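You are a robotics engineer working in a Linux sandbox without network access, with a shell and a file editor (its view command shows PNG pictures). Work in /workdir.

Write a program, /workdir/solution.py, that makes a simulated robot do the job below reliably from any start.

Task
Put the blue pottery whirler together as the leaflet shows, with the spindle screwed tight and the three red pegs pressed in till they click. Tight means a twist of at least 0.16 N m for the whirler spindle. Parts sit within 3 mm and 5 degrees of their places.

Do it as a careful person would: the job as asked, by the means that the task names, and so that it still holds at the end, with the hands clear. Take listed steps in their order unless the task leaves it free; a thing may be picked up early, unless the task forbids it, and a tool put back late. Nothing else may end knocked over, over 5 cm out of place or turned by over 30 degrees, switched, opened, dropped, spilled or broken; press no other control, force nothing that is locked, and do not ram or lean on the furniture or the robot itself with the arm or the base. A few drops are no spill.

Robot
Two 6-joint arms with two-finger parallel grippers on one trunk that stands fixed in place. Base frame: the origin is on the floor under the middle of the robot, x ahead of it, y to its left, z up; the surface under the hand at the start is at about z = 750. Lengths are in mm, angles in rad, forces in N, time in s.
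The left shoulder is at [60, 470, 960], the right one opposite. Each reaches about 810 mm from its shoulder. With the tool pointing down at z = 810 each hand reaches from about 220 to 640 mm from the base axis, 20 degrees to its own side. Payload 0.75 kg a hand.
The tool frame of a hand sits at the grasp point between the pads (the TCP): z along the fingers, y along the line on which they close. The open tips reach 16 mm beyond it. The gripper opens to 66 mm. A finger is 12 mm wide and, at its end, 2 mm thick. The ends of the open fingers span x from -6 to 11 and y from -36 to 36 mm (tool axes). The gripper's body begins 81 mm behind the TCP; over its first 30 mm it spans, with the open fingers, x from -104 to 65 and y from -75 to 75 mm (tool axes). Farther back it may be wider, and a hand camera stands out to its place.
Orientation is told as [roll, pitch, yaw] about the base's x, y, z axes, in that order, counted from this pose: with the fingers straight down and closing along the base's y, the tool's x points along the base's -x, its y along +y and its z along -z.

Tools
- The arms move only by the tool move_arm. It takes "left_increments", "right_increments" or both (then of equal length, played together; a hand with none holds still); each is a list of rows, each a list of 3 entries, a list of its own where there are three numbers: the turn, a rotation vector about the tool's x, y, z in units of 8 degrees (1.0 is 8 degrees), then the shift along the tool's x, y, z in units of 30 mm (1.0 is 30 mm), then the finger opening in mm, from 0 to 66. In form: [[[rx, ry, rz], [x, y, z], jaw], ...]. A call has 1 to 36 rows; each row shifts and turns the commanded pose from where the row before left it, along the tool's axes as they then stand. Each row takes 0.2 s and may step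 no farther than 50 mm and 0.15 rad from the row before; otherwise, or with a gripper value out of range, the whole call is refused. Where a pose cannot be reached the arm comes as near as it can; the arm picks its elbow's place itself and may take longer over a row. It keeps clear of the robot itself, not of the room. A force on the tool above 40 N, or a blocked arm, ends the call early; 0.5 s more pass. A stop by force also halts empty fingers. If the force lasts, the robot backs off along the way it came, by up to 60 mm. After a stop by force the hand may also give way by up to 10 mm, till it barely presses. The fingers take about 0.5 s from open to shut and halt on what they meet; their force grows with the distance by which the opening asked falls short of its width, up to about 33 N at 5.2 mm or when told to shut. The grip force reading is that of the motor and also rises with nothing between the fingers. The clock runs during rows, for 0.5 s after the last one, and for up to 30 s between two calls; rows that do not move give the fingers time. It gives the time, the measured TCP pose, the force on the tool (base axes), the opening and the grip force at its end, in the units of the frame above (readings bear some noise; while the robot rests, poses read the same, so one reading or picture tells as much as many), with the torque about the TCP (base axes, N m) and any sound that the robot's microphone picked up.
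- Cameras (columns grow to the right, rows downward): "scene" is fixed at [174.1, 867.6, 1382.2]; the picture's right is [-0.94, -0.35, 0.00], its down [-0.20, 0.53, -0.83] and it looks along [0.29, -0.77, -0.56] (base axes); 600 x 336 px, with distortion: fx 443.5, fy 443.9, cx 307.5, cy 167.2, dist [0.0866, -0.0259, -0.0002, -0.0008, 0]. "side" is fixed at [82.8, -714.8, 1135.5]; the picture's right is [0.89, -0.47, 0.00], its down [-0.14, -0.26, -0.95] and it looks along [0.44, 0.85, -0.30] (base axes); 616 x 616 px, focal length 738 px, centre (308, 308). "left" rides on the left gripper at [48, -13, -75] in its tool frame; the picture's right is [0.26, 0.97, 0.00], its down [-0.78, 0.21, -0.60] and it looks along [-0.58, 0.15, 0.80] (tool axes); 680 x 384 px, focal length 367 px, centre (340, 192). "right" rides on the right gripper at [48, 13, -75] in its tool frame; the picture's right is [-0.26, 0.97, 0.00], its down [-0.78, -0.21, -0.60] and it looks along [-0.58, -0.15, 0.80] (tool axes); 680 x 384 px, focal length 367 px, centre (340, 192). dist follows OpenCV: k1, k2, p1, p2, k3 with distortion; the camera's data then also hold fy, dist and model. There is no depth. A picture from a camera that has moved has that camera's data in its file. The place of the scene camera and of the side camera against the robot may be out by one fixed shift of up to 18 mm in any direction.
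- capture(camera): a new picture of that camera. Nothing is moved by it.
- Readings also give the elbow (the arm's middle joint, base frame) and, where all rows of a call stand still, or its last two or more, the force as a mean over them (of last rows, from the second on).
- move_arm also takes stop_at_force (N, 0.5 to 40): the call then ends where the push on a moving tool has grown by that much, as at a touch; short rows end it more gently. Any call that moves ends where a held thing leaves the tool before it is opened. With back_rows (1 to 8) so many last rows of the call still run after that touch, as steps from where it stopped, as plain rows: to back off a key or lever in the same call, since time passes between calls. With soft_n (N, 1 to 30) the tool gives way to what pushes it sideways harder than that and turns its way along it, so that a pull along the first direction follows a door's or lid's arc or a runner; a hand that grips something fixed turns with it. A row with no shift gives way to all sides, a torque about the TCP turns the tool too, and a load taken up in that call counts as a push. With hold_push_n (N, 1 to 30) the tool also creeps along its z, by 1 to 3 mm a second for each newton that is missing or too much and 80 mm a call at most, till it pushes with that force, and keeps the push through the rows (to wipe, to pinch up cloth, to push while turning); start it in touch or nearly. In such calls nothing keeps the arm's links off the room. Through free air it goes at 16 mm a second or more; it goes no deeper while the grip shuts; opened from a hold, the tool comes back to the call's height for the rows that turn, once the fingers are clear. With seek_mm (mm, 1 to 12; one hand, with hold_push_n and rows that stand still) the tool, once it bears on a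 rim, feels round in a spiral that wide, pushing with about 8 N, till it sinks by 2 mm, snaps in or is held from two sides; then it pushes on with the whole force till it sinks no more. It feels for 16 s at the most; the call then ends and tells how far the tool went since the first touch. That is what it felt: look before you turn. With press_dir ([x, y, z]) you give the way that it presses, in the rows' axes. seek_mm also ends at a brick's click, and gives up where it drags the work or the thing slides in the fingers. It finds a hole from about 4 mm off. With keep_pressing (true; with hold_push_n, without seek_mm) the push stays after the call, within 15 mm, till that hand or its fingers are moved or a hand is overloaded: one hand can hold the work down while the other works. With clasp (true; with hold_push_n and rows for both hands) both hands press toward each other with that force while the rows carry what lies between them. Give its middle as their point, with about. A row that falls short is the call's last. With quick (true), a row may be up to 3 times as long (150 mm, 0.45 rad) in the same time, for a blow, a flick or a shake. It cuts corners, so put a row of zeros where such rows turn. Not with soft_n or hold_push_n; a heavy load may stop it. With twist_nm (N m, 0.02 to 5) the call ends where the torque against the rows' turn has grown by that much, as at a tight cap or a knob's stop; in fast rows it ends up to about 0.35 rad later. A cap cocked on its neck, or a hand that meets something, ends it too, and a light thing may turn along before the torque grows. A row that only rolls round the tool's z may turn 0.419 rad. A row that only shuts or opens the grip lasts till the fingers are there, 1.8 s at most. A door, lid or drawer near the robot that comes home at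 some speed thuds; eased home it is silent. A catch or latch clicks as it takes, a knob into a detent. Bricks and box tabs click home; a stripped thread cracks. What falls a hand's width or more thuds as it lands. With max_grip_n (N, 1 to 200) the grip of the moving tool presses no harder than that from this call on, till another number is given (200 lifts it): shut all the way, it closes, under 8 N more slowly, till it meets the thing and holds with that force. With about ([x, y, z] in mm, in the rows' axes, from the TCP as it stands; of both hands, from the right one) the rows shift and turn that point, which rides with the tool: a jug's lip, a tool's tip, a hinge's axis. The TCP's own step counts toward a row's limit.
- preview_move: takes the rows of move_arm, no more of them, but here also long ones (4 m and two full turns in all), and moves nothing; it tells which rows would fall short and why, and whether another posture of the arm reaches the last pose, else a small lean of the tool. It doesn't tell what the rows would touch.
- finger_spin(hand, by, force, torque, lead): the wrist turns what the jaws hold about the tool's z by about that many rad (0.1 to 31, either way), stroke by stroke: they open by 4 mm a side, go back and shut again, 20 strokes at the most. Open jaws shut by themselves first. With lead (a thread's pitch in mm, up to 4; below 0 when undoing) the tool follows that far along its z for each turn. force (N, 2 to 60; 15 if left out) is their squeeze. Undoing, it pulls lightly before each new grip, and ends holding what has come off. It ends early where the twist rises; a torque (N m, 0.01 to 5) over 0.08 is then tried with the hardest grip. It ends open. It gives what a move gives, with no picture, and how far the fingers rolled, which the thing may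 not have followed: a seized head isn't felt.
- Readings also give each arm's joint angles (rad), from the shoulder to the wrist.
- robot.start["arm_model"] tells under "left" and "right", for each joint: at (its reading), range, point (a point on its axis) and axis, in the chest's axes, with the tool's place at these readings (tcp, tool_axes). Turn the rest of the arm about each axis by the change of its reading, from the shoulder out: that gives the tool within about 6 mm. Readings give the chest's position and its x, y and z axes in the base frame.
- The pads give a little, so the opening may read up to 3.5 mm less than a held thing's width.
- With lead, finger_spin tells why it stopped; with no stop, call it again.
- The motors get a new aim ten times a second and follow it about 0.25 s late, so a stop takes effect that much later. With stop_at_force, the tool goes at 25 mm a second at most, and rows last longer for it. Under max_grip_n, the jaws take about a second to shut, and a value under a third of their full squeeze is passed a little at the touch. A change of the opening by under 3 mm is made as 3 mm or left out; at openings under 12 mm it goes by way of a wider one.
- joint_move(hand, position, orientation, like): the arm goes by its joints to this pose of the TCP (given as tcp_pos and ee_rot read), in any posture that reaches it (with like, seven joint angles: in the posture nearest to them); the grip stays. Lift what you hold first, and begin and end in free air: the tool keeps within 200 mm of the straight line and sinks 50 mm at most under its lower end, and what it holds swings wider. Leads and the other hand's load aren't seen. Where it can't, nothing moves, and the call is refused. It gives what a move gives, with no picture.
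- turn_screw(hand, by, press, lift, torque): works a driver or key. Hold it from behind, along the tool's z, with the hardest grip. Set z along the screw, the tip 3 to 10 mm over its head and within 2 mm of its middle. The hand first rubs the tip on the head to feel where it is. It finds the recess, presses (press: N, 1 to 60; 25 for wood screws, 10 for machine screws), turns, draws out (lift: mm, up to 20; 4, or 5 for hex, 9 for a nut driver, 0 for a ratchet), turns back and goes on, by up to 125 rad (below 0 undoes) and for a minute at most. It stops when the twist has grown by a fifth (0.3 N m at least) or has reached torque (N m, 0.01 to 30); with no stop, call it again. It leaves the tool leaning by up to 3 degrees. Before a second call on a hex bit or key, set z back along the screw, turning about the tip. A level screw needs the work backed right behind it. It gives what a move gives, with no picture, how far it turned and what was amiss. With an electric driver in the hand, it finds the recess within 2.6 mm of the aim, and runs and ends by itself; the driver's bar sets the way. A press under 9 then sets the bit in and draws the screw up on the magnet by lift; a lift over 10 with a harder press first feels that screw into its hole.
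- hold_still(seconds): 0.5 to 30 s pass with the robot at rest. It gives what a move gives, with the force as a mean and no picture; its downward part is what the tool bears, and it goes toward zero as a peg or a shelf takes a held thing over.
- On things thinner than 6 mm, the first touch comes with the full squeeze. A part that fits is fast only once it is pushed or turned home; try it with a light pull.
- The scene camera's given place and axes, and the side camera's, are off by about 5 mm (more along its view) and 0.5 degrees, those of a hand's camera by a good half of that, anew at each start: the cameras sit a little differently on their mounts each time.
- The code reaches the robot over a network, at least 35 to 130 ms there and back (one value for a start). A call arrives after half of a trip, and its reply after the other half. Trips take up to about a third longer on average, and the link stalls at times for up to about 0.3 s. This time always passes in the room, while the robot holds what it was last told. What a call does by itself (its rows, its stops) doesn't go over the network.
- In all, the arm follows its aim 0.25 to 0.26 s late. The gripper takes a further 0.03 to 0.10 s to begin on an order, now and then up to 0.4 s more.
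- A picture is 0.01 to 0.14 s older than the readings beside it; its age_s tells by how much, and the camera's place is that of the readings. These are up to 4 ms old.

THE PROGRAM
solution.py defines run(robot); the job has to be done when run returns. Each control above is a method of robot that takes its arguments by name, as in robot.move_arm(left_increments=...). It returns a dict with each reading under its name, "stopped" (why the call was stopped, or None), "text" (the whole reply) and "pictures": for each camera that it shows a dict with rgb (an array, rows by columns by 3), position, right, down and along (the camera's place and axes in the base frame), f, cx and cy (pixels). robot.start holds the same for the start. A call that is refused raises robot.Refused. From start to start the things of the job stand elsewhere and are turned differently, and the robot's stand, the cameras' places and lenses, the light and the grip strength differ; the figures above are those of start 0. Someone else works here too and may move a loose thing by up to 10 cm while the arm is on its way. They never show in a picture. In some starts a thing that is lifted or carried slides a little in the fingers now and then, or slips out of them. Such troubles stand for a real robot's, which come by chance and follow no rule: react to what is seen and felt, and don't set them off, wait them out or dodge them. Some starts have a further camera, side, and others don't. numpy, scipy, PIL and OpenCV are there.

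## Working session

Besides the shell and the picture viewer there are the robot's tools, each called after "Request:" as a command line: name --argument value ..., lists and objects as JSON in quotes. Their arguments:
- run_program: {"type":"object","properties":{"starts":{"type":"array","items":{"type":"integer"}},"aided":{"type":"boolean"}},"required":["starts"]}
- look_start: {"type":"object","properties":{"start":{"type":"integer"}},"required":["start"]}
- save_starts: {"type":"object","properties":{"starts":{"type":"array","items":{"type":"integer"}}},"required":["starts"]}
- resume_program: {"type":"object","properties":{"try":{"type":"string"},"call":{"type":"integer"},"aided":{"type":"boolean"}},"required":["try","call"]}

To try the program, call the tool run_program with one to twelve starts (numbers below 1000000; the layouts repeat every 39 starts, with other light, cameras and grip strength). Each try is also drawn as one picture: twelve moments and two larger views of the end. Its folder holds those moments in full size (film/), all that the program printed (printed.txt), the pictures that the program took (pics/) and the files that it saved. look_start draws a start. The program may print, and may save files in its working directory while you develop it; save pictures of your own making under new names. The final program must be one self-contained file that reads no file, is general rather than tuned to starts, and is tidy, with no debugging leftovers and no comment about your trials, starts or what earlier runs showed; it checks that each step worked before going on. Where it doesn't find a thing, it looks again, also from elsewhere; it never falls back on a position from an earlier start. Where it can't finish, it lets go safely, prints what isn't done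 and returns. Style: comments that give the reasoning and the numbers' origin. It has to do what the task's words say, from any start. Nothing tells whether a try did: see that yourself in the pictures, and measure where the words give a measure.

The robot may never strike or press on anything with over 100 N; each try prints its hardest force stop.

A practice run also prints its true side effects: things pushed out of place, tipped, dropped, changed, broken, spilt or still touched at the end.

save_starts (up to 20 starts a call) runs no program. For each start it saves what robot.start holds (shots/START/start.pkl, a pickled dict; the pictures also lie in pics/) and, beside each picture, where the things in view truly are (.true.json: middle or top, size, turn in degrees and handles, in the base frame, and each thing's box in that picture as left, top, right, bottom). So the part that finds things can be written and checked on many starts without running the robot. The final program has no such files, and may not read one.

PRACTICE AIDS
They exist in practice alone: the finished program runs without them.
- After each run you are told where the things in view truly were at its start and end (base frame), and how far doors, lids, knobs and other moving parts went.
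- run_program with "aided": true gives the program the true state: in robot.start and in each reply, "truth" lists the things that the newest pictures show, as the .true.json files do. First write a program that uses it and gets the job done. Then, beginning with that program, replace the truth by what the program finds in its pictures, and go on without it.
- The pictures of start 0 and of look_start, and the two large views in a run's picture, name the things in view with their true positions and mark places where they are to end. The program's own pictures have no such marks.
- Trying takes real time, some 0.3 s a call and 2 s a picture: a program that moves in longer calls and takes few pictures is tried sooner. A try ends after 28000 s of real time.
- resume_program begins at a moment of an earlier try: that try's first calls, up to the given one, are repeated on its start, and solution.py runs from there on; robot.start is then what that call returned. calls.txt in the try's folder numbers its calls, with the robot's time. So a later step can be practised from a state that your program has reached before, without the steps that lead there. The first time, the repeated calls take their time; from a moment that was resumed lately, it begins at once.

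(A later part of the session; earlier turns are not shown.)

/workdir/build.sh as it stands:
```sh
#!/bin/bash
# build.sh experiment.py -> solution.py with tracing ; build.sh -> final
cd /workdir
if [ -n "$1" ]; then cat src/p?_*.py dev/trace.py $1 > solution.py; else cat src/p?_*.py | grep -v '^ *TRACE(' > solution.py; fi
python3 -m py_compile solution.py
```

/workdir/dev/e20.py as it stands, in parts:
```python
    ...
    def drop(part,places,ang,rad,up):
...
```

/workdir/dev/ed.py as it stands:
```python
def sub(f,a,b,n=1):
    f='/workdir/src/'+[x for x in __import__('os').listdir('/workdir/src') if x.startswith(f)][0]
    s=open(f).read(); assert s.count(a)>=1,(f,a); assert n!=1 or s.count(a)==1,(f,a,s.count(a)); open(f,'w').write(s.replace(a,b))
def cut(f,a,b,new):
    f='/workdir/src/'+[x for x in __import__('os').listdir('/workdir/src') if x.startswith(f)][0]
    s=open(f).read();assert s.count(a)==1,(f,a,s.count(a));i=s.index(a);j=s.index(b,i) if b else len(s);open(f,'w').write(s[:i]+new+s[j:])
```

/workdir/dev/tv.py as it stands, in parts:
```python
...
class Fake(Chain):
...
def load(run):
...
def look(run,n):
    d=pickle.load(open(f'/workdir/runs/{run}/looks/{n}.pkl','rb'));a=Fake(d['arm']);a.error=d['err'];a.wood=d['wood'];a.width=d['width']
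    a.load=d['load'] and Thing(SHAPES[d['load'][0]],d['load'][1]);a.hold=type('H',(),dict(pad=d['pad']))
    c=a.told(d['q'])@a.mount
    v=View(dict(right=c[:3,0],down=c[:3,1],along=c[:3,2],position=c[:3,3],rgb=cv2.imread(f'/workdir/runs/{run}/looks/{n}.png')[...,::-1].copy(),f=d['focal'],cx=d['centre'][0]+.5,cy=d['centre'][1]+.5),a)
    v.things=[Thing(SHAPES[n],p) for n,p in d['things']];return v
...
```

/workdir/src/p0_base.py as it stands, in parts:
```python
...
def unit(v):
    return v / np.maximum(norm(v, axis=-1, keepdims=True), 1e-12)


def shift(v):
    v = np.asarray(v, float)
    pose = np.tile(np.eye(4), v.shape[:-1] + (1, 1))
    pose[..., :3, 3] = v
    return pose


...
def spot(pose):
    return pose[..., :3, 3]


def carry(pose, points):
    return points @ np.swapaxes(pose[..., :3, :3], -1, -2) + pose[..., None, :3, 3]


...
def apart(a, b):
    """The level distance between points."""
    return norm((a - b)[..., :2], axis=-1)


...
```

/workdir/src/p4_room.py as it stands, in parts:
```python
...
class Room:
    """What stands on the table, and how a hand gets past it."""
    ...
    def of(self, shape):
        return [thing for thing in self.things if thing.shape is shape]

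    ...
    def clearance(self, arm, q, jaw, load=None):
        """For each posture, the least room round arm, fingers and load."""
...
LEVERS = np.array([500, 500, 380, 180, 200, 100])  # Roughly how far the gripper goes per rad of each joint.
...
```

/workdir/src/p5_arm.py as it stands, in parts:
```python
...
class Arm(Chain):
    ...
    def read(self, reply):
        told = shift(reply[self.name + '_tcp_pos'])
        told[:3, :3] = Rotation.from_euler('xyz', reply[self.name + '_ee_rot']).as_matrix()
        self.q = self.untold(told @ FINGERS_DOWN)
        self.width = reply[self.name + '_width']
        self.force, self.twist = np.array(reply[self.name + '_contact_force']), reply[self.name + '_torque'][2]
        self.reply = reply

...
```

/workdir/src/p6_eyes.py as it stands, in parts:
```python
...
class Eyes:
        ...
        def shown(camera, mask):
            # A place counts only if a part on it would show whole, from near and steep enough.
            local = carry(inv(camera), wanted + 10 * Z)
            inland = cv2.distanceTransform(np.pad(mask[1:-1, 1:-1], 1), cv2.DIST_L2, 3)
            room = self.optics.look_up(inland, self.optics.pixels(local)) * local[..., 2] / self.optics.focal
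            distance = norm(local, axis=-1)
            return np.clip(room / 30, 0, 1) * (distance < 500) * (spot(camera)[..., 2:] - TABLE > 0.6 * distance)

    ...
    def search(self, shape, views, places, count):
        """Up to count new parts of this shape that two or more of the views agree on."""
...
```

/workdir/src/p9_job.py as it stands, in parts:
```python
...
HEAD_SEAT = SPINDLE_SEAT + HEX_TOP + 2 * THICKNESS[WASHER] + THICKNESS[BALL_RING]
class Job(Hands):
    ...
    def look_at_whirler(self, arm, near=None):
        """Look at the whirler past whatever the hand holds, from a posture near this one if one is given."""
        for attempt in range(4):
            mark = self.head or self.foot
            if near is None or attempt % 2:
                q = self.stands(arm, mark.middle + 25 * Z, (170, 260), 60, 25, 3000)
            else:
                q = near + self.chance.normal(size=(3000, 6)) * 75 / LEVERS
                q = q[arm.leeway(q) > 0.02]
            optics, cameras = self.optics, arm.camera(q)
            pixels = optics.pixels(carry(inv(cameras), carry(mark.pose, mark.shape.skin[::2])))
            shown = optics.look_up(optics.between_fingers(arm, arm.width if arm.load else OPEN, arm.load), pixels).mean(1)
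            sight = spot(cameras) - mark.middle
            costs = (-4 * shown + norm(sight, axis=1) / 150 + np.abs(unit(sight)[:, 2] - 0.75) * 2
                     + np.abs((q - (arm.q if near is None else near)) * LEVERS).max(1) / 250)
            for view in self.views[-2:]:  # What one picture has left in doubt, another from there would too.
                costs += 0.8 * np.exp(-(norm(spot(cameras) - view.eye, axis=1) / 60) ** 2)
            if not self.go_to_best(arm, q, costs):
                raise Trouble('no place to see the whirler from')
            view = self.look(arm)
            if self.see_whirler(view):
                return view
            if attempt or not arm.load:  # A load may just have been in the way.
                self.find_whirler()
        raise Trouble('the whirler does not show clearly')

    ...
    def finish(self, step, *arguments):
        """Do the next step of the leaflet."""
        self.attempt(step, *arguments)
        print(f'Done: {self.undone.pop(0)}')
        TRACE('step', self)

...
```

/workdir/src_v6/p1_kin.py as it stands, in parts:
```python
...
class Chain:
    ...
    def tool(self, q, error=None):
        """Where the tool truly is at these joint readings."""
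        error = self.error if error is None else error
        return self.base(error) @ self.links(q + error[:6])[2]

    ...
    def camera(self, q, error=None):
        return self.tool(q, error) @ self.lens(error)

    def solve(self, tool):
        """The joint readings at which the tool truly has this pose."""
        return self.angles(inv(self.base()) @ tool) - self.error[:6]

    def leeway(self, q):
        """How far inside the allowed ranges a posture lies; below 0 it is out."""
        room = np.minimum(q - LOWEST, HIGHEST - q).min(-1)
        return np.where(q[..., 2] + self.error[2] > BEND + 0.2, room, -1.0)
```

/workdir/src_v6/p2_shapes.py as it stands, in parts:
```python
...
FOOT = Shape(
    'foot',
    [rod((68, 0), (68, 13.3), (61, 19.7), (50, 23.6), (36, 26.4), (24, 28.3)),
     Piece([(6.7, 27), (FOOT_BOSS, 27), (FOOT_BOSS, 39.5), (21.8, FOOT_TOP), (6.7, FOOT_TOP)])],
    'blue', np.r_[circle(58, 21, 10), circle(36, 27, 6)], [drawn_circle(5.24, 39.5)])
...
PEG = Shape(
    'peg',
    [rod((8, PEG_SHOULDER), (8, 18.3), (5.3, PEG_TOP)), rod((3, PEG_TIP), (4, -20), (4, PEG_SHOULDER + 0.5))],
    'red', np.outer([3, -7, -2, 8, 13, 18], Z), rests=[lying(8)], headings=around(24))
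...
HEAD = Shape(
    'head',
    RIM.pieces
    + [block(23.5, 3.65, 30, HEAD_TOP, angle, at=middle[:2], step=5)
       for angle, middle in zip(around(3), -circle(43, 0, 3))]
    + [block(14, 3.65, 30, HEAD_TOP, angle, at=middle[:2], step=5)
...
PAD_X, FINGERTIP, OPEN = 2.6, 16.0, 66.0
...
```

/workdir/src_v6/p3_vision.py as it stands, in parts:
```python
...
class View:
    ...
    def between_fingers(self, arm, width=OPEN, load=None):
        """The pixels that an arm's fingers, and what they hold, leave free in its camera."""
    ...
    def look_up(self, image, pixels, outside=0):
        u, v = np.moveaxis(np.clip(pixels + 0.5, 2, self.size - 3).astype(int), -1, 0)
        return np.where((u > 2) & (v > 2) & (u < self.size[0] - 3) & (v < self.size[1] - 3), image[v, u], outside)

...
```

View /workdir/runs/048_start130/film.png

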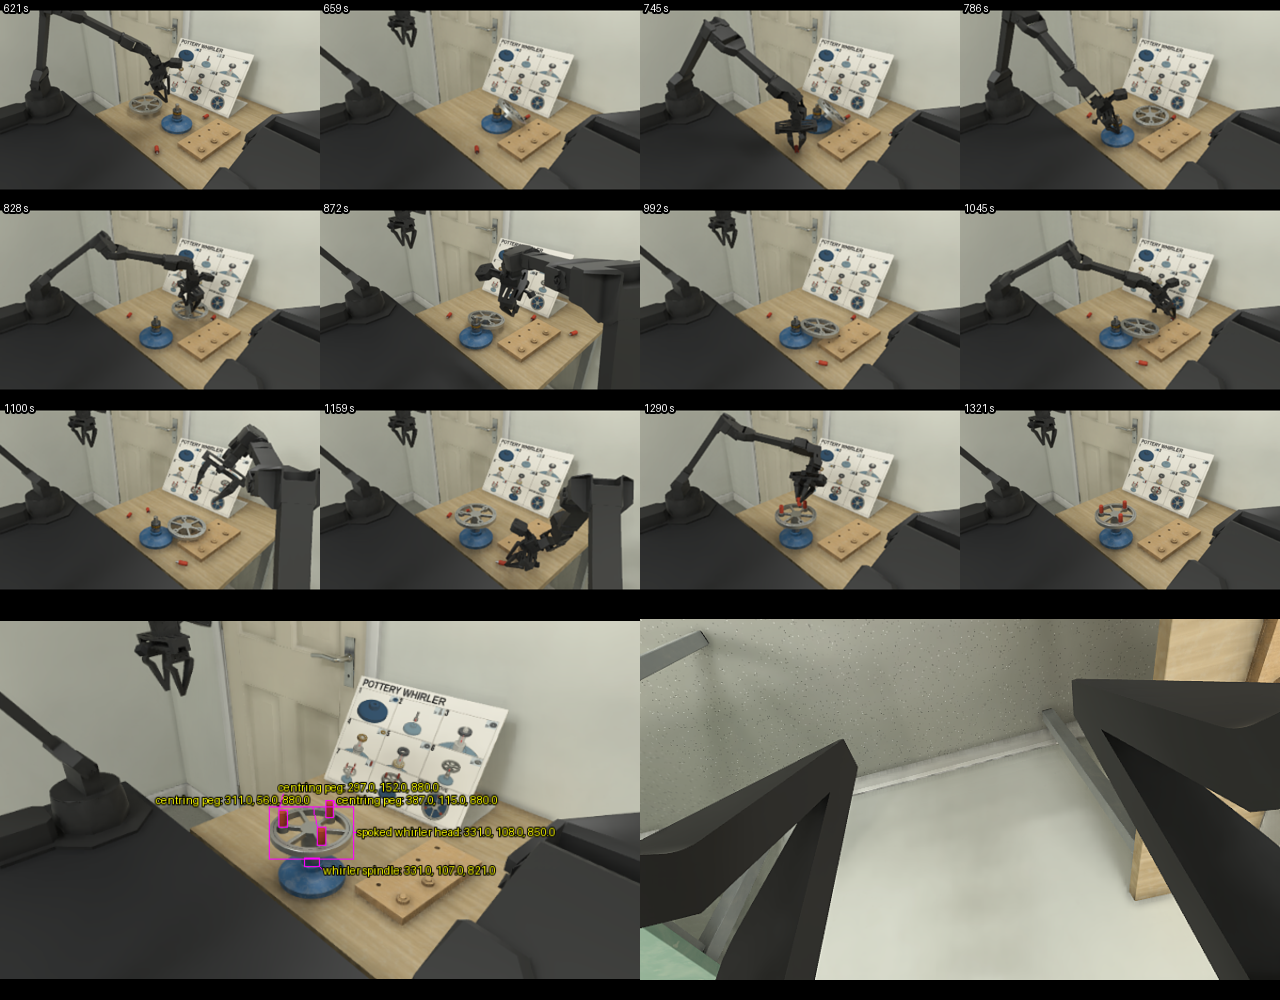

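View /workdir/start0/pics/000_side.png

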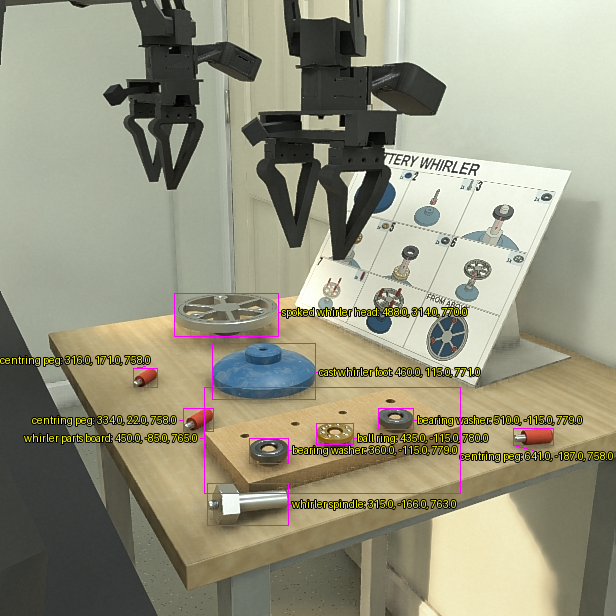

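```bash
cd /workdir && cat > /tmp/t.py <<'E'
STATE="/workdir/runs/043_start130/state_264.pkl"
def script(e,r,drop):
    head,=r.of(HEAD)
    for ang,rad in ((310,48),(20,45),(200,50),(270,40),(340,25),(100,12),(330,55)):
        drop(head,e.head_places,ang,rad,92)
        if e.head: break
    e.finish(e.slip_on,head,HEAD_SEAT)
E
cat dev/e20.py /tmp/t.py > dev/e21.py; ./build.sh dev/e21.py
```

```text
(no output)
```

Request:
resume_program --try "043_start130" --call 264 --aided true

```text
start 130: the program ran to its end; ended at 1038 s after 122 calls; force stops 0; side effects: none; picture: runs/049_start130/film.png
truly, at the start (base frame, mm): bearing washer middle [396.0, -76.0, 779.0], turned 90.0 degrees; ball ring middle [471.0, -77.0, 780.0], turned 90.0 degrees; bearing washer middle [546.0, -77.0, 779.0], turned 90.0 degrees; spoked whirler head middle [438.0, 304.0, 770.0], turned -93.0 degrees; whirler spindle middle [304.0, 157.0, 763.0], turned 34.0 degrees; centring peg middle [640.0, -145.0, 758.0], turned 166.0 degrees; centring peg middle [281.0, 46.0, 758.0], turned -127.0 degrees; centring peg middle [594.0, 64.0, 758.0], turned -178.0 degrees; whirler parts board middle [487.0, -47.0, 765.0], turned -90.0 degrees; cast whirler foot middle [460.0, 115.0, 771.0], turned -90.0 degrees
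truly, at the end (base frame, mm): bearing washer middle [459.0, 116.0, 826.0], turned 105.0 degrees; ball ring middle [459.0, 116.0, 819.0], turned 13.0 degrees; bearing washer middle [459.0, 115.0, 811.0], turned 68.0 degrees; spoked whirler head middle [509.0, 99.0, 802.0], turned -98.0 degrees; whirler spindle middle [459.0, 115.0, 821.0], turned -74.0 degrees; centring peg middle [640.0, -145.0, 758.0], turned 166.0 degrees; centring peg middle [340.0, 310.0, 758.0], turned 120.0 degrees; centring peg middle [594.0, 64.0, 758.0], turned -178.0 degrees
Trouble: the head cannot be gripped as it seems to lie
Trouble: no way to pull the foot within reach
Trouble: the head cannot be gripped as it seems to lie
Trouble: no way to pull the foot within reach
Trouble: the head cannot be gripped as it seems to lie
Trouble: no way to pull the foot within reach
Trouble: the head cannot be gripped as it seems to lie
Trouble: no way to pull the foot within reach
Trouble: the head cannot be gripped as it seems to lie
Trouble: no way to pull the foot within reach
Trouble: the head cannot be gripped as it seems to lie
Trouble: no way to pull the foot within reach
CRASH Lost('the trouble does not end') run:2480 script:2487 drop:2478 attempt:2355
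```

```bash
cd /workdir && grep " DROP \| FOUND \| plan \| trouble \| lifted \| before \| load \| on shaft " runs/049_start130/trace.txt | cut -c1-200 | head -64
```

```text
#264 t0 c1 plan <head [443.22 301.35 750.  ] z[0. 0. 1.]> 0.01 left H(w42 jaw62 h40 tilt-4 c0.0) P[0. 0. 0.]z[0. 0. 1.] None
#266 t627 c2 before <head [443.22 301.35 750.  ] z[0. 0. 1.]> [head [442.25 301.55 749.42] z[-0. -0.  1.] m0.75 v0.70 t0.98]
#272 t635 c2 lifted 41.10 [-0.2  0.  -9.8] [-0.07 20.95  9.7  -1.25  4.33 -3.18]
#273 t639 c2 DROP P[494.34  78.12 833.02]z[ 0. -0.  1.]
#291 t679 c26 FOUND [514.57  96.06 800.8 ] [ 0.64 -0.31  0.7 ] [([509.0, 99.0, 802.0], 45)]
#291 t679 c27 plan <head [501.71 102.2  786.77] z[ 0.64 -0.31  0.7 ]> inf left H(w42 jaw62 h40 tilt8 c0.0) P[0. 0. 0.]z[0. 0. 1.] None
#291 t679 c27 trouble the head cannot be gripped as it seems to lie attempt:2350 go:2472 fetch:1902 plan:1594
#293 t706 c41 plan <peg [285.87  46.46 758.  ] z[0.62 0.79 0.  ]> 4.28 left H(w16 jaw30 h5 tilt90 c0.0) P[0. 0. 0.]z[0. 0. 1.] P[344.36 306.47 758.  ]z[0.87 0.5  0.  ]
#296 t728 c41 before <peg [285.87  46.46 758.  ] z[0.62 0.79 0.  ]> [peg [286.91  42.93 758.23] z[0.6 0.8 0. ] m0.91 v1.00 t0.92]
#302 t735 c41 lifted 14.60 [ 0.1  0.  -4.1] [-1.53 15.2  13.99  1.32 -2.05 -3.57]
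#310 t746 c46 plan <peg [343.39 306.93 758.  ] z[0.87 0.5  0.  ]> 1.76 left H(w16 jaw30 h5 tilt-46 c0.0) P[0. 0. 0.]z[0. 0. 1.] None
#310 t746 c47 trouble no way to pull the foot within reach attempt:2349 recover:2338 make_room:2327 bring_within:2107 drag_foot:2084
#322 t775 c74 plan <head [501.73 104.15 788.06] z[ 0.65 -0.3   0.7 ]> inf left H(w42 jaw62 h40 tilt8 c0.0) P[0. 0. 0.]z[0. 0. 1.] None
#322 t775 c74 trouble the head cannot be gripped as it seems to lie attempt:2350 go:2472 fetch:1902 plan:1594
#324 t803 c76 trouble no way to pull the foot within reach attempt:2349 recover:2338 make_room:2327 bring_within:2107 drag_foot:2084
#336 t827 c104 plan <head [501.62 103.32 788.1 ] z[ 0.65 -0.29  0.7 ]> inf left H(w42 jaw62 h40 tilt8 c0.0) P[0. 0. 0.]z[0. 0. 1.] None
#336 t827 c104 trouble the head cannot be gripped as it seems to lie attempt:2350 go:2472 fetch:1902 plan:1594
#338 t856 c105 trouble no way to pull the foot within reach attempt:2349 recover:2338 make_room:2327 bring_within:2107 drag_foot:2084
#350 t881 c132 plan <head [500.97 103.51 787.18] z[ 0.64 -0.3   0.7 ]> inf left H(w42 jaw62 h40 tilt8 c0.0) P[0. 0. 0.]z[0. 0. 1.] None
#350 t881 c132 trouble the head cannot be gripped as it seems to lie attempt:2350 go:2472 fetch:1902 plan:1594
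#352 t910 c133 trouble no way to pull the foot within reach attempt:2349 recover:2338 make_room:2327 bring_within:2107 drag_foot:2084
#365 t949 c158 plan <head [501.71 102.75 786.97] z[ 0.65 -0.29  0.7 ]> inf left H(w42 jaw62 h40 tilt8 c0.0) P[0. 0. 0.]z[0. 0. 1.] None
#365 t949 c158 trouble the head cannot be gripped as it seems to lie attempt:2350 go:2472 fetch:1902 plan:1594
#367 t975 c159 trouble no way to pull the foot within reach attempt:2349 recover:2338 make_room:2327 bring_within:2107 drag_foot:2084
#379 t1006 c181 plan <head [501.33 101.97 787.1 ] z[ 0.64 -0.3   0.7 ]> inf left H(w42 jaw62 h40 tilt8 c0.0) P[0. 0. 0.]z[0. 0. 1.] None
#379 t1006 c181 trouble the head cannot be gripped as it seems to lie attempt:2350 go:2472 fetch:1902 plan:1594
#381 t1029 c182 trouble no way to pull the foot within reach attempt:2349 recover:2338 make_room:2327 bring_within:2107 drag_foot:2084
```

```bash
cd /workdir && python3 - <<'E'
exec(open('dev/ed.py').read())
sub('p9',"""            for view in self.views[-2:]:  # What one""","""            if arm.load:  # It is not carried past the whirler, since no hand gets at what falls close behind that.
                reach = apart(spot(arm.tool(q)), spot(arm.shoulder)) - apart(mark.middle, spot(arm.shoulder))
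                costs += np.clip(reach / 40 + 0.5, 0, 1.5)
            for view in self.views[-2:]:  # What one""")
E
cat > /tmp/h4.py <<'E'
# where are the loaded looks, old runs
exec(open('/workdir/dev/tv.py').read())
import os,re
rows={}
for d in sorted(glob.glob('/workdir/runs/04[0-3]_*')):
    T=open(d+'/trace.txt').read().split('\n')
    for k,l in enumerate(T[:-1]):
        if ' whirler ' in l and ' load ' in T[k+1]:
            n=int(l.split()[0][1:]);p=pickle.load(open(f'{d}/looks/{n}.pkl','rb'));a=Fake(p['arm']);f=[t for s,t in p['things'] if s=='foot'][0];t=spot(a.tool(p['q']))
            v=re.search(r'm(\S+) v(\S+)',l)
            rows.setdefault(p['load'][0],[]).append((apart(t,spot(a.shoulder))-apart(spot(f),spot(a.shoulder)),apart(t,spot(f)),t[2]-750,float(v[1]),float(v[2])))
for k,r in rows.items(): print(k,len(r));print(np.percentile(r,[0,25,50,75,100],axis=0).T)
E
OMP_NUM_THREADS=1 python3 /tmp/h4.py
```

```text
spindle 21
[[-125.82  -59.53  -20.76   11.9    60.83]
 [  36.97   83.9   106.9   120.36  192.68]
 [  86.66  111.32  124.78  150.9   210.28]
 [   0.78    0.84    0.86    0.89    0.91]
 [   0.45    0.68    0.77    0.8     1.  ]]
washer 32
[[-143.03 -105.49  -73.65  -52.08   75.98]
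 [  74.49  107.84  123.13  144.46  174.14]
 [  70.69  121.46  145.01  177.25  251.93]
 [   0.82    0.9     0.92    0.93    0.97]
 [   0.29    0.45    0.51    0.54    0.68]]
ball ring 16
[[-147.28  -78.42  -46.53  -27.44   98.11]
 [  59.76   93.98  106.33  150.46  169.96]
 [ 138.45  145.26  176.06  194.29  214.09]
 [   0.85    0.89    0.91    0.93    0.95]
 [   0.32    0.35    0.48    0.55    0.6 ]]
head 16
[[-105.43  -53.31   -0.57   18.58   89.96]
 [ 114.73  120.52  139.15  148.24  159.64]
 [  83.13  118.58  136.38  149.89  205.84]
 [   0.7     0.85    0.91    0.93    0.97]
 [   0.17    0.27    0.3     0.35    0.36]]
peg 47
[[-139.47  -86.32  -46.      5.26   68.13]
 [   4.21  120.7   135.37  156.54  214.47]
 [ 149.85  186.85  199.03  227.55  348.04]
 [   0.61    0.72    0.76    0.8     0.86]
 [   0.48    0.67    0.78    0.89    0.99]]
```

```bash
cd /workdir && cat > /tmp/h5.py <<'E'
exec(open('/workdir/dev/tv.py').read())
import os,re
rows={};rng=np.random.default_rng(0)
for d in sorted(glob.glob('/workdir/runs/04[1-3]_*')):
    T=open(d+'/trace.txt').read().split('\n');run=d.split('/')[-1]
    for k,l in enumerate(T[:-3]):
        if ' whirler ' in l and ' load ' in T[k+1] and ' hover ' in T[k+2] and ' load ' in T[k+3]:
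            n=int(l.split()[0][1:]);v=look(run,n);v2=look(run,int(T[k+3].split()[0][1:]));arm=v.arm;room=Room(v.things,25)
            if arm.load.shape is PEG: mark=room.of(HEAD)[0]
            else: mark=room.of(FOOT)[0]
            near=arm.solve(shift(30*Z)@arm.tool(v2.q));q=near+rng.normal(size=(3000,6))*75/LEVERS;q=q[arm.leeway(q)>.02];cameras=arm.camera(q)
            pixels=v.pixels(carry(inv(cameras),carry(mark.pose,mark.shape.skin[::2])));shown=v.look_up(v.between_fingers(arm,arm.width,arm.load),pixels).mean(1);sight=spot(cameras)-mark.middle
            costs=(-4*shown+norm(sight,axis=1)/150+np.abs(unit(sight)[:,2]-.75)*2+np.abs((q-near)*LEVERS).max(1)/250)
            reach=apart(spot(arm.tool(q)),spot(arm.shoulder))-apart(mark.middle,spot(arm.shoulder));r=[]
            for c in (costs,costs+np.clip(reach/40+.5,0,1.5),costs+np.clip(reach/100+.2,0,.7)):
                o=np.argsort(c)[:200];o=o[room.clearance(arm,q[o],OPEN,arm.load)>20][0];r+=[reach[o],shown[o]*100,norm(sight[o])]
            rows.setdefault(arm.load.shape.name,[]).append(r)
for k,r in rows.items(): print(k,len(r));print(np.percentile(r,[0,10,50,90,100],axis=0).round())
E
OMP_NUM_THREADS=1 timeout 500 python3 /tmp/h5.py
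```

```text
spindle 16
[[-108.   70.  187. -108.   68.  175. -108.   68.  175.]
 [ -98.   74.  199.  -98.   71.  193.  -98.   73.  193.]
 [ -42.   88.  238.  -51.   88.  242.  -46.   88.  238.]
 [  53.   98.  283.  -26.   98.  299.   25.   97.  273.]
 [  94.  100.  299.  -23.  100.  332.   94.  100.  288.]]
washer 24
[[-138.   73.  200. -138.   73.  200. -138.   73.  200.]
 [-116.   82.  213. -116.   82.  213. -116.   82.  213.]
 [ -65.   91.  266.  -65.   91.  266.  -65.   89.  260.]
 [   5.   99.  293.  -26.   99.  293.  -25.   99.  285.]
 [  90.  100.  307.  -24.  100.  307.   -3.  100.  307.]]
ball ring 12
[[-128.   78.  210. -128.   78.  210. -128.   78.  210.]
 [-122.   80.  211. -122.   80.  211. -122.   80.  211.]
 [ -69.   88.  225.  -72.   88.  225.  -72.   88.  225.]
 [ -34.   95.  270.  -36.   98.  278.  -36.   98.  278.]
 [  81.   98.  292.  -34.   98.  292.  -34.   98.  292.]]
head 11
[[-117.   42.  225. -117.   30.  225. -117.   32.  225.]
 [-104.   43.  231. -108.   32.  230. -104.   37.  230.]
 [   5.   50.  260.  -50.   48.  244.  -29.   50.  244.]
 [  31.   65.  283.  -15.   58.  262.  -10.   58.  281.]
 [  59.   65.  284.  -10.   65.  281.    5.   65.  283.]]
peg 34
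[[-136.   58.  166. -136.   53.  166. -136.   53.  166.]
 [-102.   70.  195. -102.   64.  186. -102.   67.  177.]
 [ -48.   83.  255.  -51.   80.  242.  -48.   81.  242.]
 [  50.   96.  307.  -16.   93.  283.    3.   94.  292.]
 [  75.  100.  350.    3.  100.  350.   63.  100.  350.]]
```

```bash
cd /workdir && sed -i 's|np.clip(reach / 40 + 0.5, 0, 1.5)|np.clip(reach / 70 + 0.3, 0, 1)|' src/p9_job.py && cat > /tmp/t.py <<'E'
STATE="/workdir/runs/043_start130/state_264.pkl"
def script(e,r,drop):
    head,=r.of(HEAD)
    for ang,rad in ((200,50),(100,40),(140,15),(270,45),(30,45),(240,25),(300,75),(330,85)):
        drop(head,e.head_places,ang,rad,92)
        if e.head: break
    e.finish(e.slip_on,head,HEAD_SEAT)
E
cat dev/e20.py /tmp/t.py > dev/e21.py; ./build.sh dev/e21.py
```

```text
(no output)
```

Request:
resume_program --try "043_start130" --call 264 --aided true

```text
start 130: the program ran to its end; ended at 1336 s after 308 calls; force stops 0; side effects: none; picture: runs/050_start130/film.png
truly, at the start (base frame, mm): bearing washer middle [396.0, -76.0, 779.0], turned 90.0 degrees; ball ring middle [471.0, -77.0, 780.0], turned 90.0 degrees; bearing washer middle [546.0, -77.0, 779.0], turned 90.0 degrees; spoked whirler head middle [438.0, 304.0, 770.0], turned -93.0 degrees; whirler spindle middle [304.0, 157.0, 763.0], turned 34.0 degrees; centring peg middle [640.0, -145.0, 758.0], turned 166.0 degrees; centring peg middle [281.0, 46.0, 758.0], turned -127.0 degrees; centring peg middle [594.0, 64.0, 758.0], turned -178.0 degrees; whirler parts board middle [487.0, -47.0, 765.0], turned -90.0 degrees; cast whirler foot middle [460.0, 115.0, 771.0], turned -90.0 degrees
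truly, at the end (base frame, mm): bearing washer middle [459.0, 116.0, 826.0], turned 89.0 degrees; ball ring middle [459.0, 116.0, 819.0], turned -1.0 degrees; bearing washer middle [459.0, 116.0, 811.0], turned 52.0 degrees; spoked whirler head middle [459.0, 116.0, 850.0], turned 78.0 degrees; whirler spindle middle [459.0, 115.0, 821.0], turned -74.0 degrees; centring peg middle [640.0, -145.0, 758.0], turned 166.0 degrees; centring peg middle [281.0, 46.0, 758.0], turned -127.0 degrees; centring peg middle [609.0, 100.0, 758.0], turned -114.0 degrees
truly, parts that move: door lever turns from 0 (shut) to 40 (open) degrees: -0 at the start, -0 to -0 on the way, -0 at the end
Trouble: the head is not where it was
Trouble: stopped in row 4 (left hand): the held thing left the tool; the commanded pose is now the measured one
Trouble: the head is not where it was
Trouble: stopped in row 4 (left hand): the held thing left the tool; the commanded pose is now the measured one
Done: head
```

```bash
cd /workdir && grep " DROP \| FOUND \| plan \| trouble \| lifted \| before \| load \| on shaft " runs/050_start130/trace.txt | cut -c1-180 | head -64
```

```text
#264 t0 c1 plan <head [443.22 301.35 750.  ] z[0. 0. 1.]> 0.01 left H(w42 jaw62 h40 tilt-4 c0.0) P[0. 0. 0.]z[0. 0. 1.] None
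#266 t627 c2 before <head [443.22 301.35 750.  ] z[0. 0. 1.]> [head [442.2  301.63 749.39] z[-0. -0.  1.] m0.74 v0.70 t0.98]
#271 t634 c2 lifted 41.30 [  0.9   0.1 -10. ] [ 0.43 22.34  7.32  0.05  4.93 -0.69]
#272 t638 c2 DROP P[416.86  98.37 837.91]z[ 0.   -0.01  1.  ]
#291 t676 c28 FOUND [426.66  94.02 803.41] [-0.42 -0.11  0.9 ] [([421.0, 96.0, 804.0], 26)]
#291 t676 c28 plan <head [435.11  96.18 785.41] z[-0.42 -0.11  0.9 ]> 0.48 left H(w42 jaw62 h40 tilt-8 c0.0) P[0. 0. 0.]z[0. 0. 1.] None
#293 t705 c28 before <head [435.11  96.18 785.41] z[-0.42 -0.11  0.9 ]> [head [434.65  95.94 785.64] z[-0.43 -0.11  0.9 ] m0.77 v0.68 t0.89]
#301 t714 c28 lifted 41.40 [ 0.5  0.3 -9. ] [ 0.39 23.18  6.18  7.76  2.12 -5.93]
#302 t717 c28 DROP P[457.87 155.09 840.69]z[-0.   -0.01  1.  ]
#319 t750 c51 FOUND [460.99 157.31 803.21] [-0.04  0.42  0.91] [([456.0, 159.0, 804.0], 25)]
#319 t750 c51 plan <head [461.83 148.96 785.05] z[-0.04  0.42  0.91]> 0.79 left H(w42 jaw62 h40 tilt-8 c0.0) P[0. 0. 0.]z[0. 0. 1.] None
#321 t777 c51 before <head [461.83 148.96 785.05] z[-0.04  0.42  0.91]> [head [461.77 149.82 785.25] z[-0.05  0.42  0.91] m0.77 v0.57 t0.89]
#328 t785 c51 lifted 41.10 [ 0.5  0.1 -8.7] [-0.4  25.79  2.17 -2.55  6.63 -2.54]
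#329 t788 c52 DROP P[453.8  123.4  858.96]z[-0.01  0.01  1.  ]
#345 t812 c52 FOUND [560.18 239.63 772.  ] [0. 0. 1.] [([555.0, 240.0, 770.0], 0)]
#345 t812 c52 plan <head [560.18 239.63 752.  ] z[0. 0. 1.]> 0.01 left H(w42 jaw62 h40 tilt-4 c0.0) P[0. 0. 0.]z[0. 0. 1.] None
#347 t814 c52 before <head [560.18 239.63 752.  ] z[0. 0. 1.]> [head [559.19 239.08 749.37] z[-0. -0.  1.] m0.76 v0.59 t0.94]
#353 t822 c52 lifted 41.10 [ 1.3 -0.4 -9.7] [-1.62 30.03  0.53 -1.95  6.28 -0.27]
#354 t825 c53 DROP P[464.31  70.13 840.4 ]z[0. 0. 1.]
#371 t857 c81 FOUND [458.76  71.5  803.86] [ 0.08 -0.45  0.89] [([453.0, 73.0, 805.0], 27)]
#371 t857 c81 plan <head [457.17  80.42 786.03] z[ 0.08 -0.45  0.89]> 2.08 left H(w42 jaw62 h40 tilt28 c1.5) P[0. 0. 0.]z[0. 0. 1.] None
#373 t891 c81 before <head [457.17  80.42 786.03] z[ 0.08 -0.45  0.89]> [head [457.12  80.99 786.09] z[ 0.08 -0.45  0.89] m0.87 v0.64 t0.98]
#386 t905 c82 lifted 41.30 [ 1.  -1.5 -8.8] [-1.3  29.69  8.07  1.7   3.31 -1.02]
#387 t908 c82 DROP P[505.47 137.08 841.97]z[-0.   -0.01  1.  ]
#404 t942 c111 FOUND [506.68 123.14 802.88] [0.42 0.09 0.9 ] [([501.0, 126.0, 804.0], 26)]
#404 t942 c111 plan <head [498.29 121.32 784.82] z[0.42 0.09 0.9 ]> 2.30 left H(w42 jaw62 h40 tilt22 c1.5) P[0. 0. 0.]z[0. 0. 1.] None
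#406 t975 c111 before <head [498.29 121.32 784.82] z[0.42 0.09 0.9 ]> [head [497.39 122.81 784.91] z[0.42 0.1  0.9 ] m0.79 v0.74 t0.98]
#414 t984 c111 lifted 41.10 [ 0.3 -0.2 -8.9] [-5.14 26.29  8.29 -1.48  3.6  -1.37]
#415 t988 c111 DROP P[449.    88.81 843.06]z[0.   0.01 1.  ]
#423 t998 c112 on shaft 80.00 [head [465.61 113.98 830.48] z[-0.02 -0.02  1.  ] m0.27 v0.95 t0.58]
#425 t999 c112 on shaft 80.00 [head [464.68 114.6  858.14] z[ 0.   -0.01  1.  ] m0.29 v0.91 t0.64]
#436 t1022 c136 FOUND [426.    90.25 805.27] [-0.73 -0.18  0.66] [([421.0, 92.0, 806.0], 49)]
#436 t1022 c136 plan <head [440.57  93.92 792.06] z[-0.73 -0.18  0.66]> 0.91 left H(w42 jaw62 h40 tilt-8 c0.0) P[0. 0. 0.]z[0. 0. 1.] None
#438 t1051 c136 before <head [440.57  93.92 792.06] z[-0.73 -0.18  0.66]> [head [440.09  94.01 791.99] z[-0.72 -0.19  0.66] m0.78 v0.60 t0.98]
#443 t1057 c136 lifted 41.10 [ 0.3  0.5 -9.8] [-3.81 23.98 10.78  4.9  -4.84 -2.69]
#444 t1064 c136 DROP P[501.73  50.56 836.35]z[ 0.01 -0.01  1.  ]
#457 t1094 c148 FOUND [516.18  30.68 772.06] [ 0.08 -0.13  0.99] [([511.0, 33.0, 774.0], 9)]
#457 t1094 c148 plan <head [514.62  33.35 752.3 ] z[ 0.08 -0.13  0.99]> 2.24 left H(w42 jaw62 h40 tilt-28 c1.5) P[0. 0. 0.]z[0. 0. 1.] None
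#459 t1113 c149 before <head [514.62  33.35 752.3 ] z[ 0.08 -0.13  0.99]> [head [515.11  34.91 753.97] z[ 0.08 -0.13  0.99] m0.75 v0.59 t0.93]
#469 t1124 c149 lifted 41.10 [ 2.3 -3.4 -9.9] [-0.14 24.49 -3.93  0.34  6.83 -1.09]
#470 t1126 c149 DROP P[539.08  75.8  827.18]z[ 0.02 -0.02  1.  ]
#481 t1139 c151 FOUND [554.4   72.01 770.  ] [0. 0. 1.] [([546.0, 74.0, 773.0], 10)]
#481 t1139 c151 plan <head [554.4   72.01 750.  ] z[0. 0. 1.]> 1.99 left H(w42 jaw62 h40 tilt22 c1.5) P[0. 0. 0.]z[0. 0. 1.] None
#483 t1149 c152 before <head [554.4   72.01 750.  ] z[0. 0. 1.]> [head [547.79  74.35 749.97] z[ 0.01 -0.01  1.  ] m0.37 v0.70 t0.91]
#483 t1149 c152 trouble the head is not where it was attempt:2353 slip_on:2012 fetch:1906 take:1662 grasp:1637
#490 t1162 c173 plan <head [549.46  72.26 750.6 ] z[ 0.16 -0.04  0.99]> 2.59 left H(w42 jaw62 h40 tilt-28 c1.5) P[0. 0. 0.]z[0. 0. 1.] None
#493 t1191 c173 before <head [549.46  72.26 750.6 ] z[ 0.16 -0.04  0.99]> [head [548.43  73.41 752.94] z[ 0.16 -0.04  0.99] m0.81 v0.58 t0.86]
#501 t1201 c173 trouble stopped in row 4 (left hand): the held thing left the tool; the commanded pose is now the measured one attempt:2353 slip_on:2012 fetch:1906 take:1663 line:1
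#510 t1212 c177 plan <head [550.1   72.26 750.  ] z[0. 0. 1.]> 1.94 left H(w42 jaw62 h40 tilt-15 c1.5) P[0. 0. 0.]z[0. 0. 1.] None
#512 t1218 c177 before <head [550.1   72.26 750.  ] z[0. 0. 1.]> [head [546.68  77.91 748.47] z[-0.   -0.01  1.  ] m0.24 v0.64 t0.85]
#512 t1218 c177 trouble the head is not where it was attempt:2353 slip_on:2012 fetch:1906 take:1662 grasp:1637
#518 t1226 c197 plan <head [546.05  73.36 751.78] z[ 0.16 -0.05  0.99]> 2.85 left H(w42 jaw62 h40 tilt-28 c1.5) P[0. 0. 0.]z[0. 0. 1.] None
#520 t1253 c197 before <head [546.05  73.36 751.78] z[ 0.16 -0.05  0.99]> [head [546.59  73.09 752.95] z[ 0.16 -0.05  0.99] m0.77 v0.69 t0.82]
#529 t1264 c197 trouble stopped in row 4 (left hand): the held thing left the tool; the commanded pose is now the measured one attempt:2353 slip_on:2012 fetch:1906 take:1663 line:1
#539 t1281 c200 plan <head [564.    73.07 750.  ] z[0. 0. 1.]> 2.74 left H(w42 jaw62 h40 tilt-22 c1.5) P[0. 0. 0.]z[0. 0. 1.] None
#542 t1293 c200 before <head [564.    73.07 750.  ] z[0. 0. 1.]> [head [562.97  74.56 749.85] z[ 0.01 -0.    1.  ] m0.80 v0.56 t0.86]
#552 t1303 c200 lifted 41.10 [ 1.1 -0.6 -9. ] [-0.05 19.21 13.99 -0.45  1.89 -0.94]
#554 t1309 c202 load <head [-13.03   0.    47.5 ] z[ 0.37  0.   -0.93]> P[-9.02 -0.01 49.15]z[ 0.31 -0.   -0.95] [head [367.14  51.59 842.07] z[-0.17  0.11  0.98] m0.77 v0.32 t0.97
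#557 t1316 c203 load <head [-9.02 -0.01 49.15] z[ 0.31 -0.   -0.95]> P[-9.02 -0.01 49.15]z[ 0.31 -0.   -0.95] [head [463.77 114.32 867.37] z[ 0.01 -0.01  1.  ] m0.78 v0.32 t0.93]
#568 t1328 c203 on shaft 80.00 [head [464.53 114.28 829.07] z[-0. -0.  1.] m0.82 v0.57 t0.94]
```

```bash
cd /workdir && ls && cat build.sh && wc -l src/* && ls runs | tail -8
```

```text
__pycache__
build.sh
dev
pics
runs
shots
solution.py
src
src_v1
src_v2
src_v3
src_v3b
src_v4
src_v5
src_v6
start0
#!/bin/bash
# build.sh experiment.py -> solution.py with tracing ; build.sh -> final
cd /workdir
if [ -n "$1" ]; then cat src/p?_*.py dev/trace.py $1 > solution.py; else cat src/p?_*.py | grep -v '^ *TRACE(' > solution.py; fi
python3 -m py_compile solution.py
   136 src/p0_base.py
    81 src/p1_kin.py
   243 src/p2_shapes.py
   294 src/p3_vision.py
   143 src/p4_room.py
   142 src/p5_arm.py
   392 src/p6_eyes.py
   166 src/p7_plan.py
   215 src/p8_hands.py
   592 src/p9_job.py
  2404 total
043_start138
044_start130
045_start130
046_start130
047_start130
048_start130
049_start130
050_start130
```

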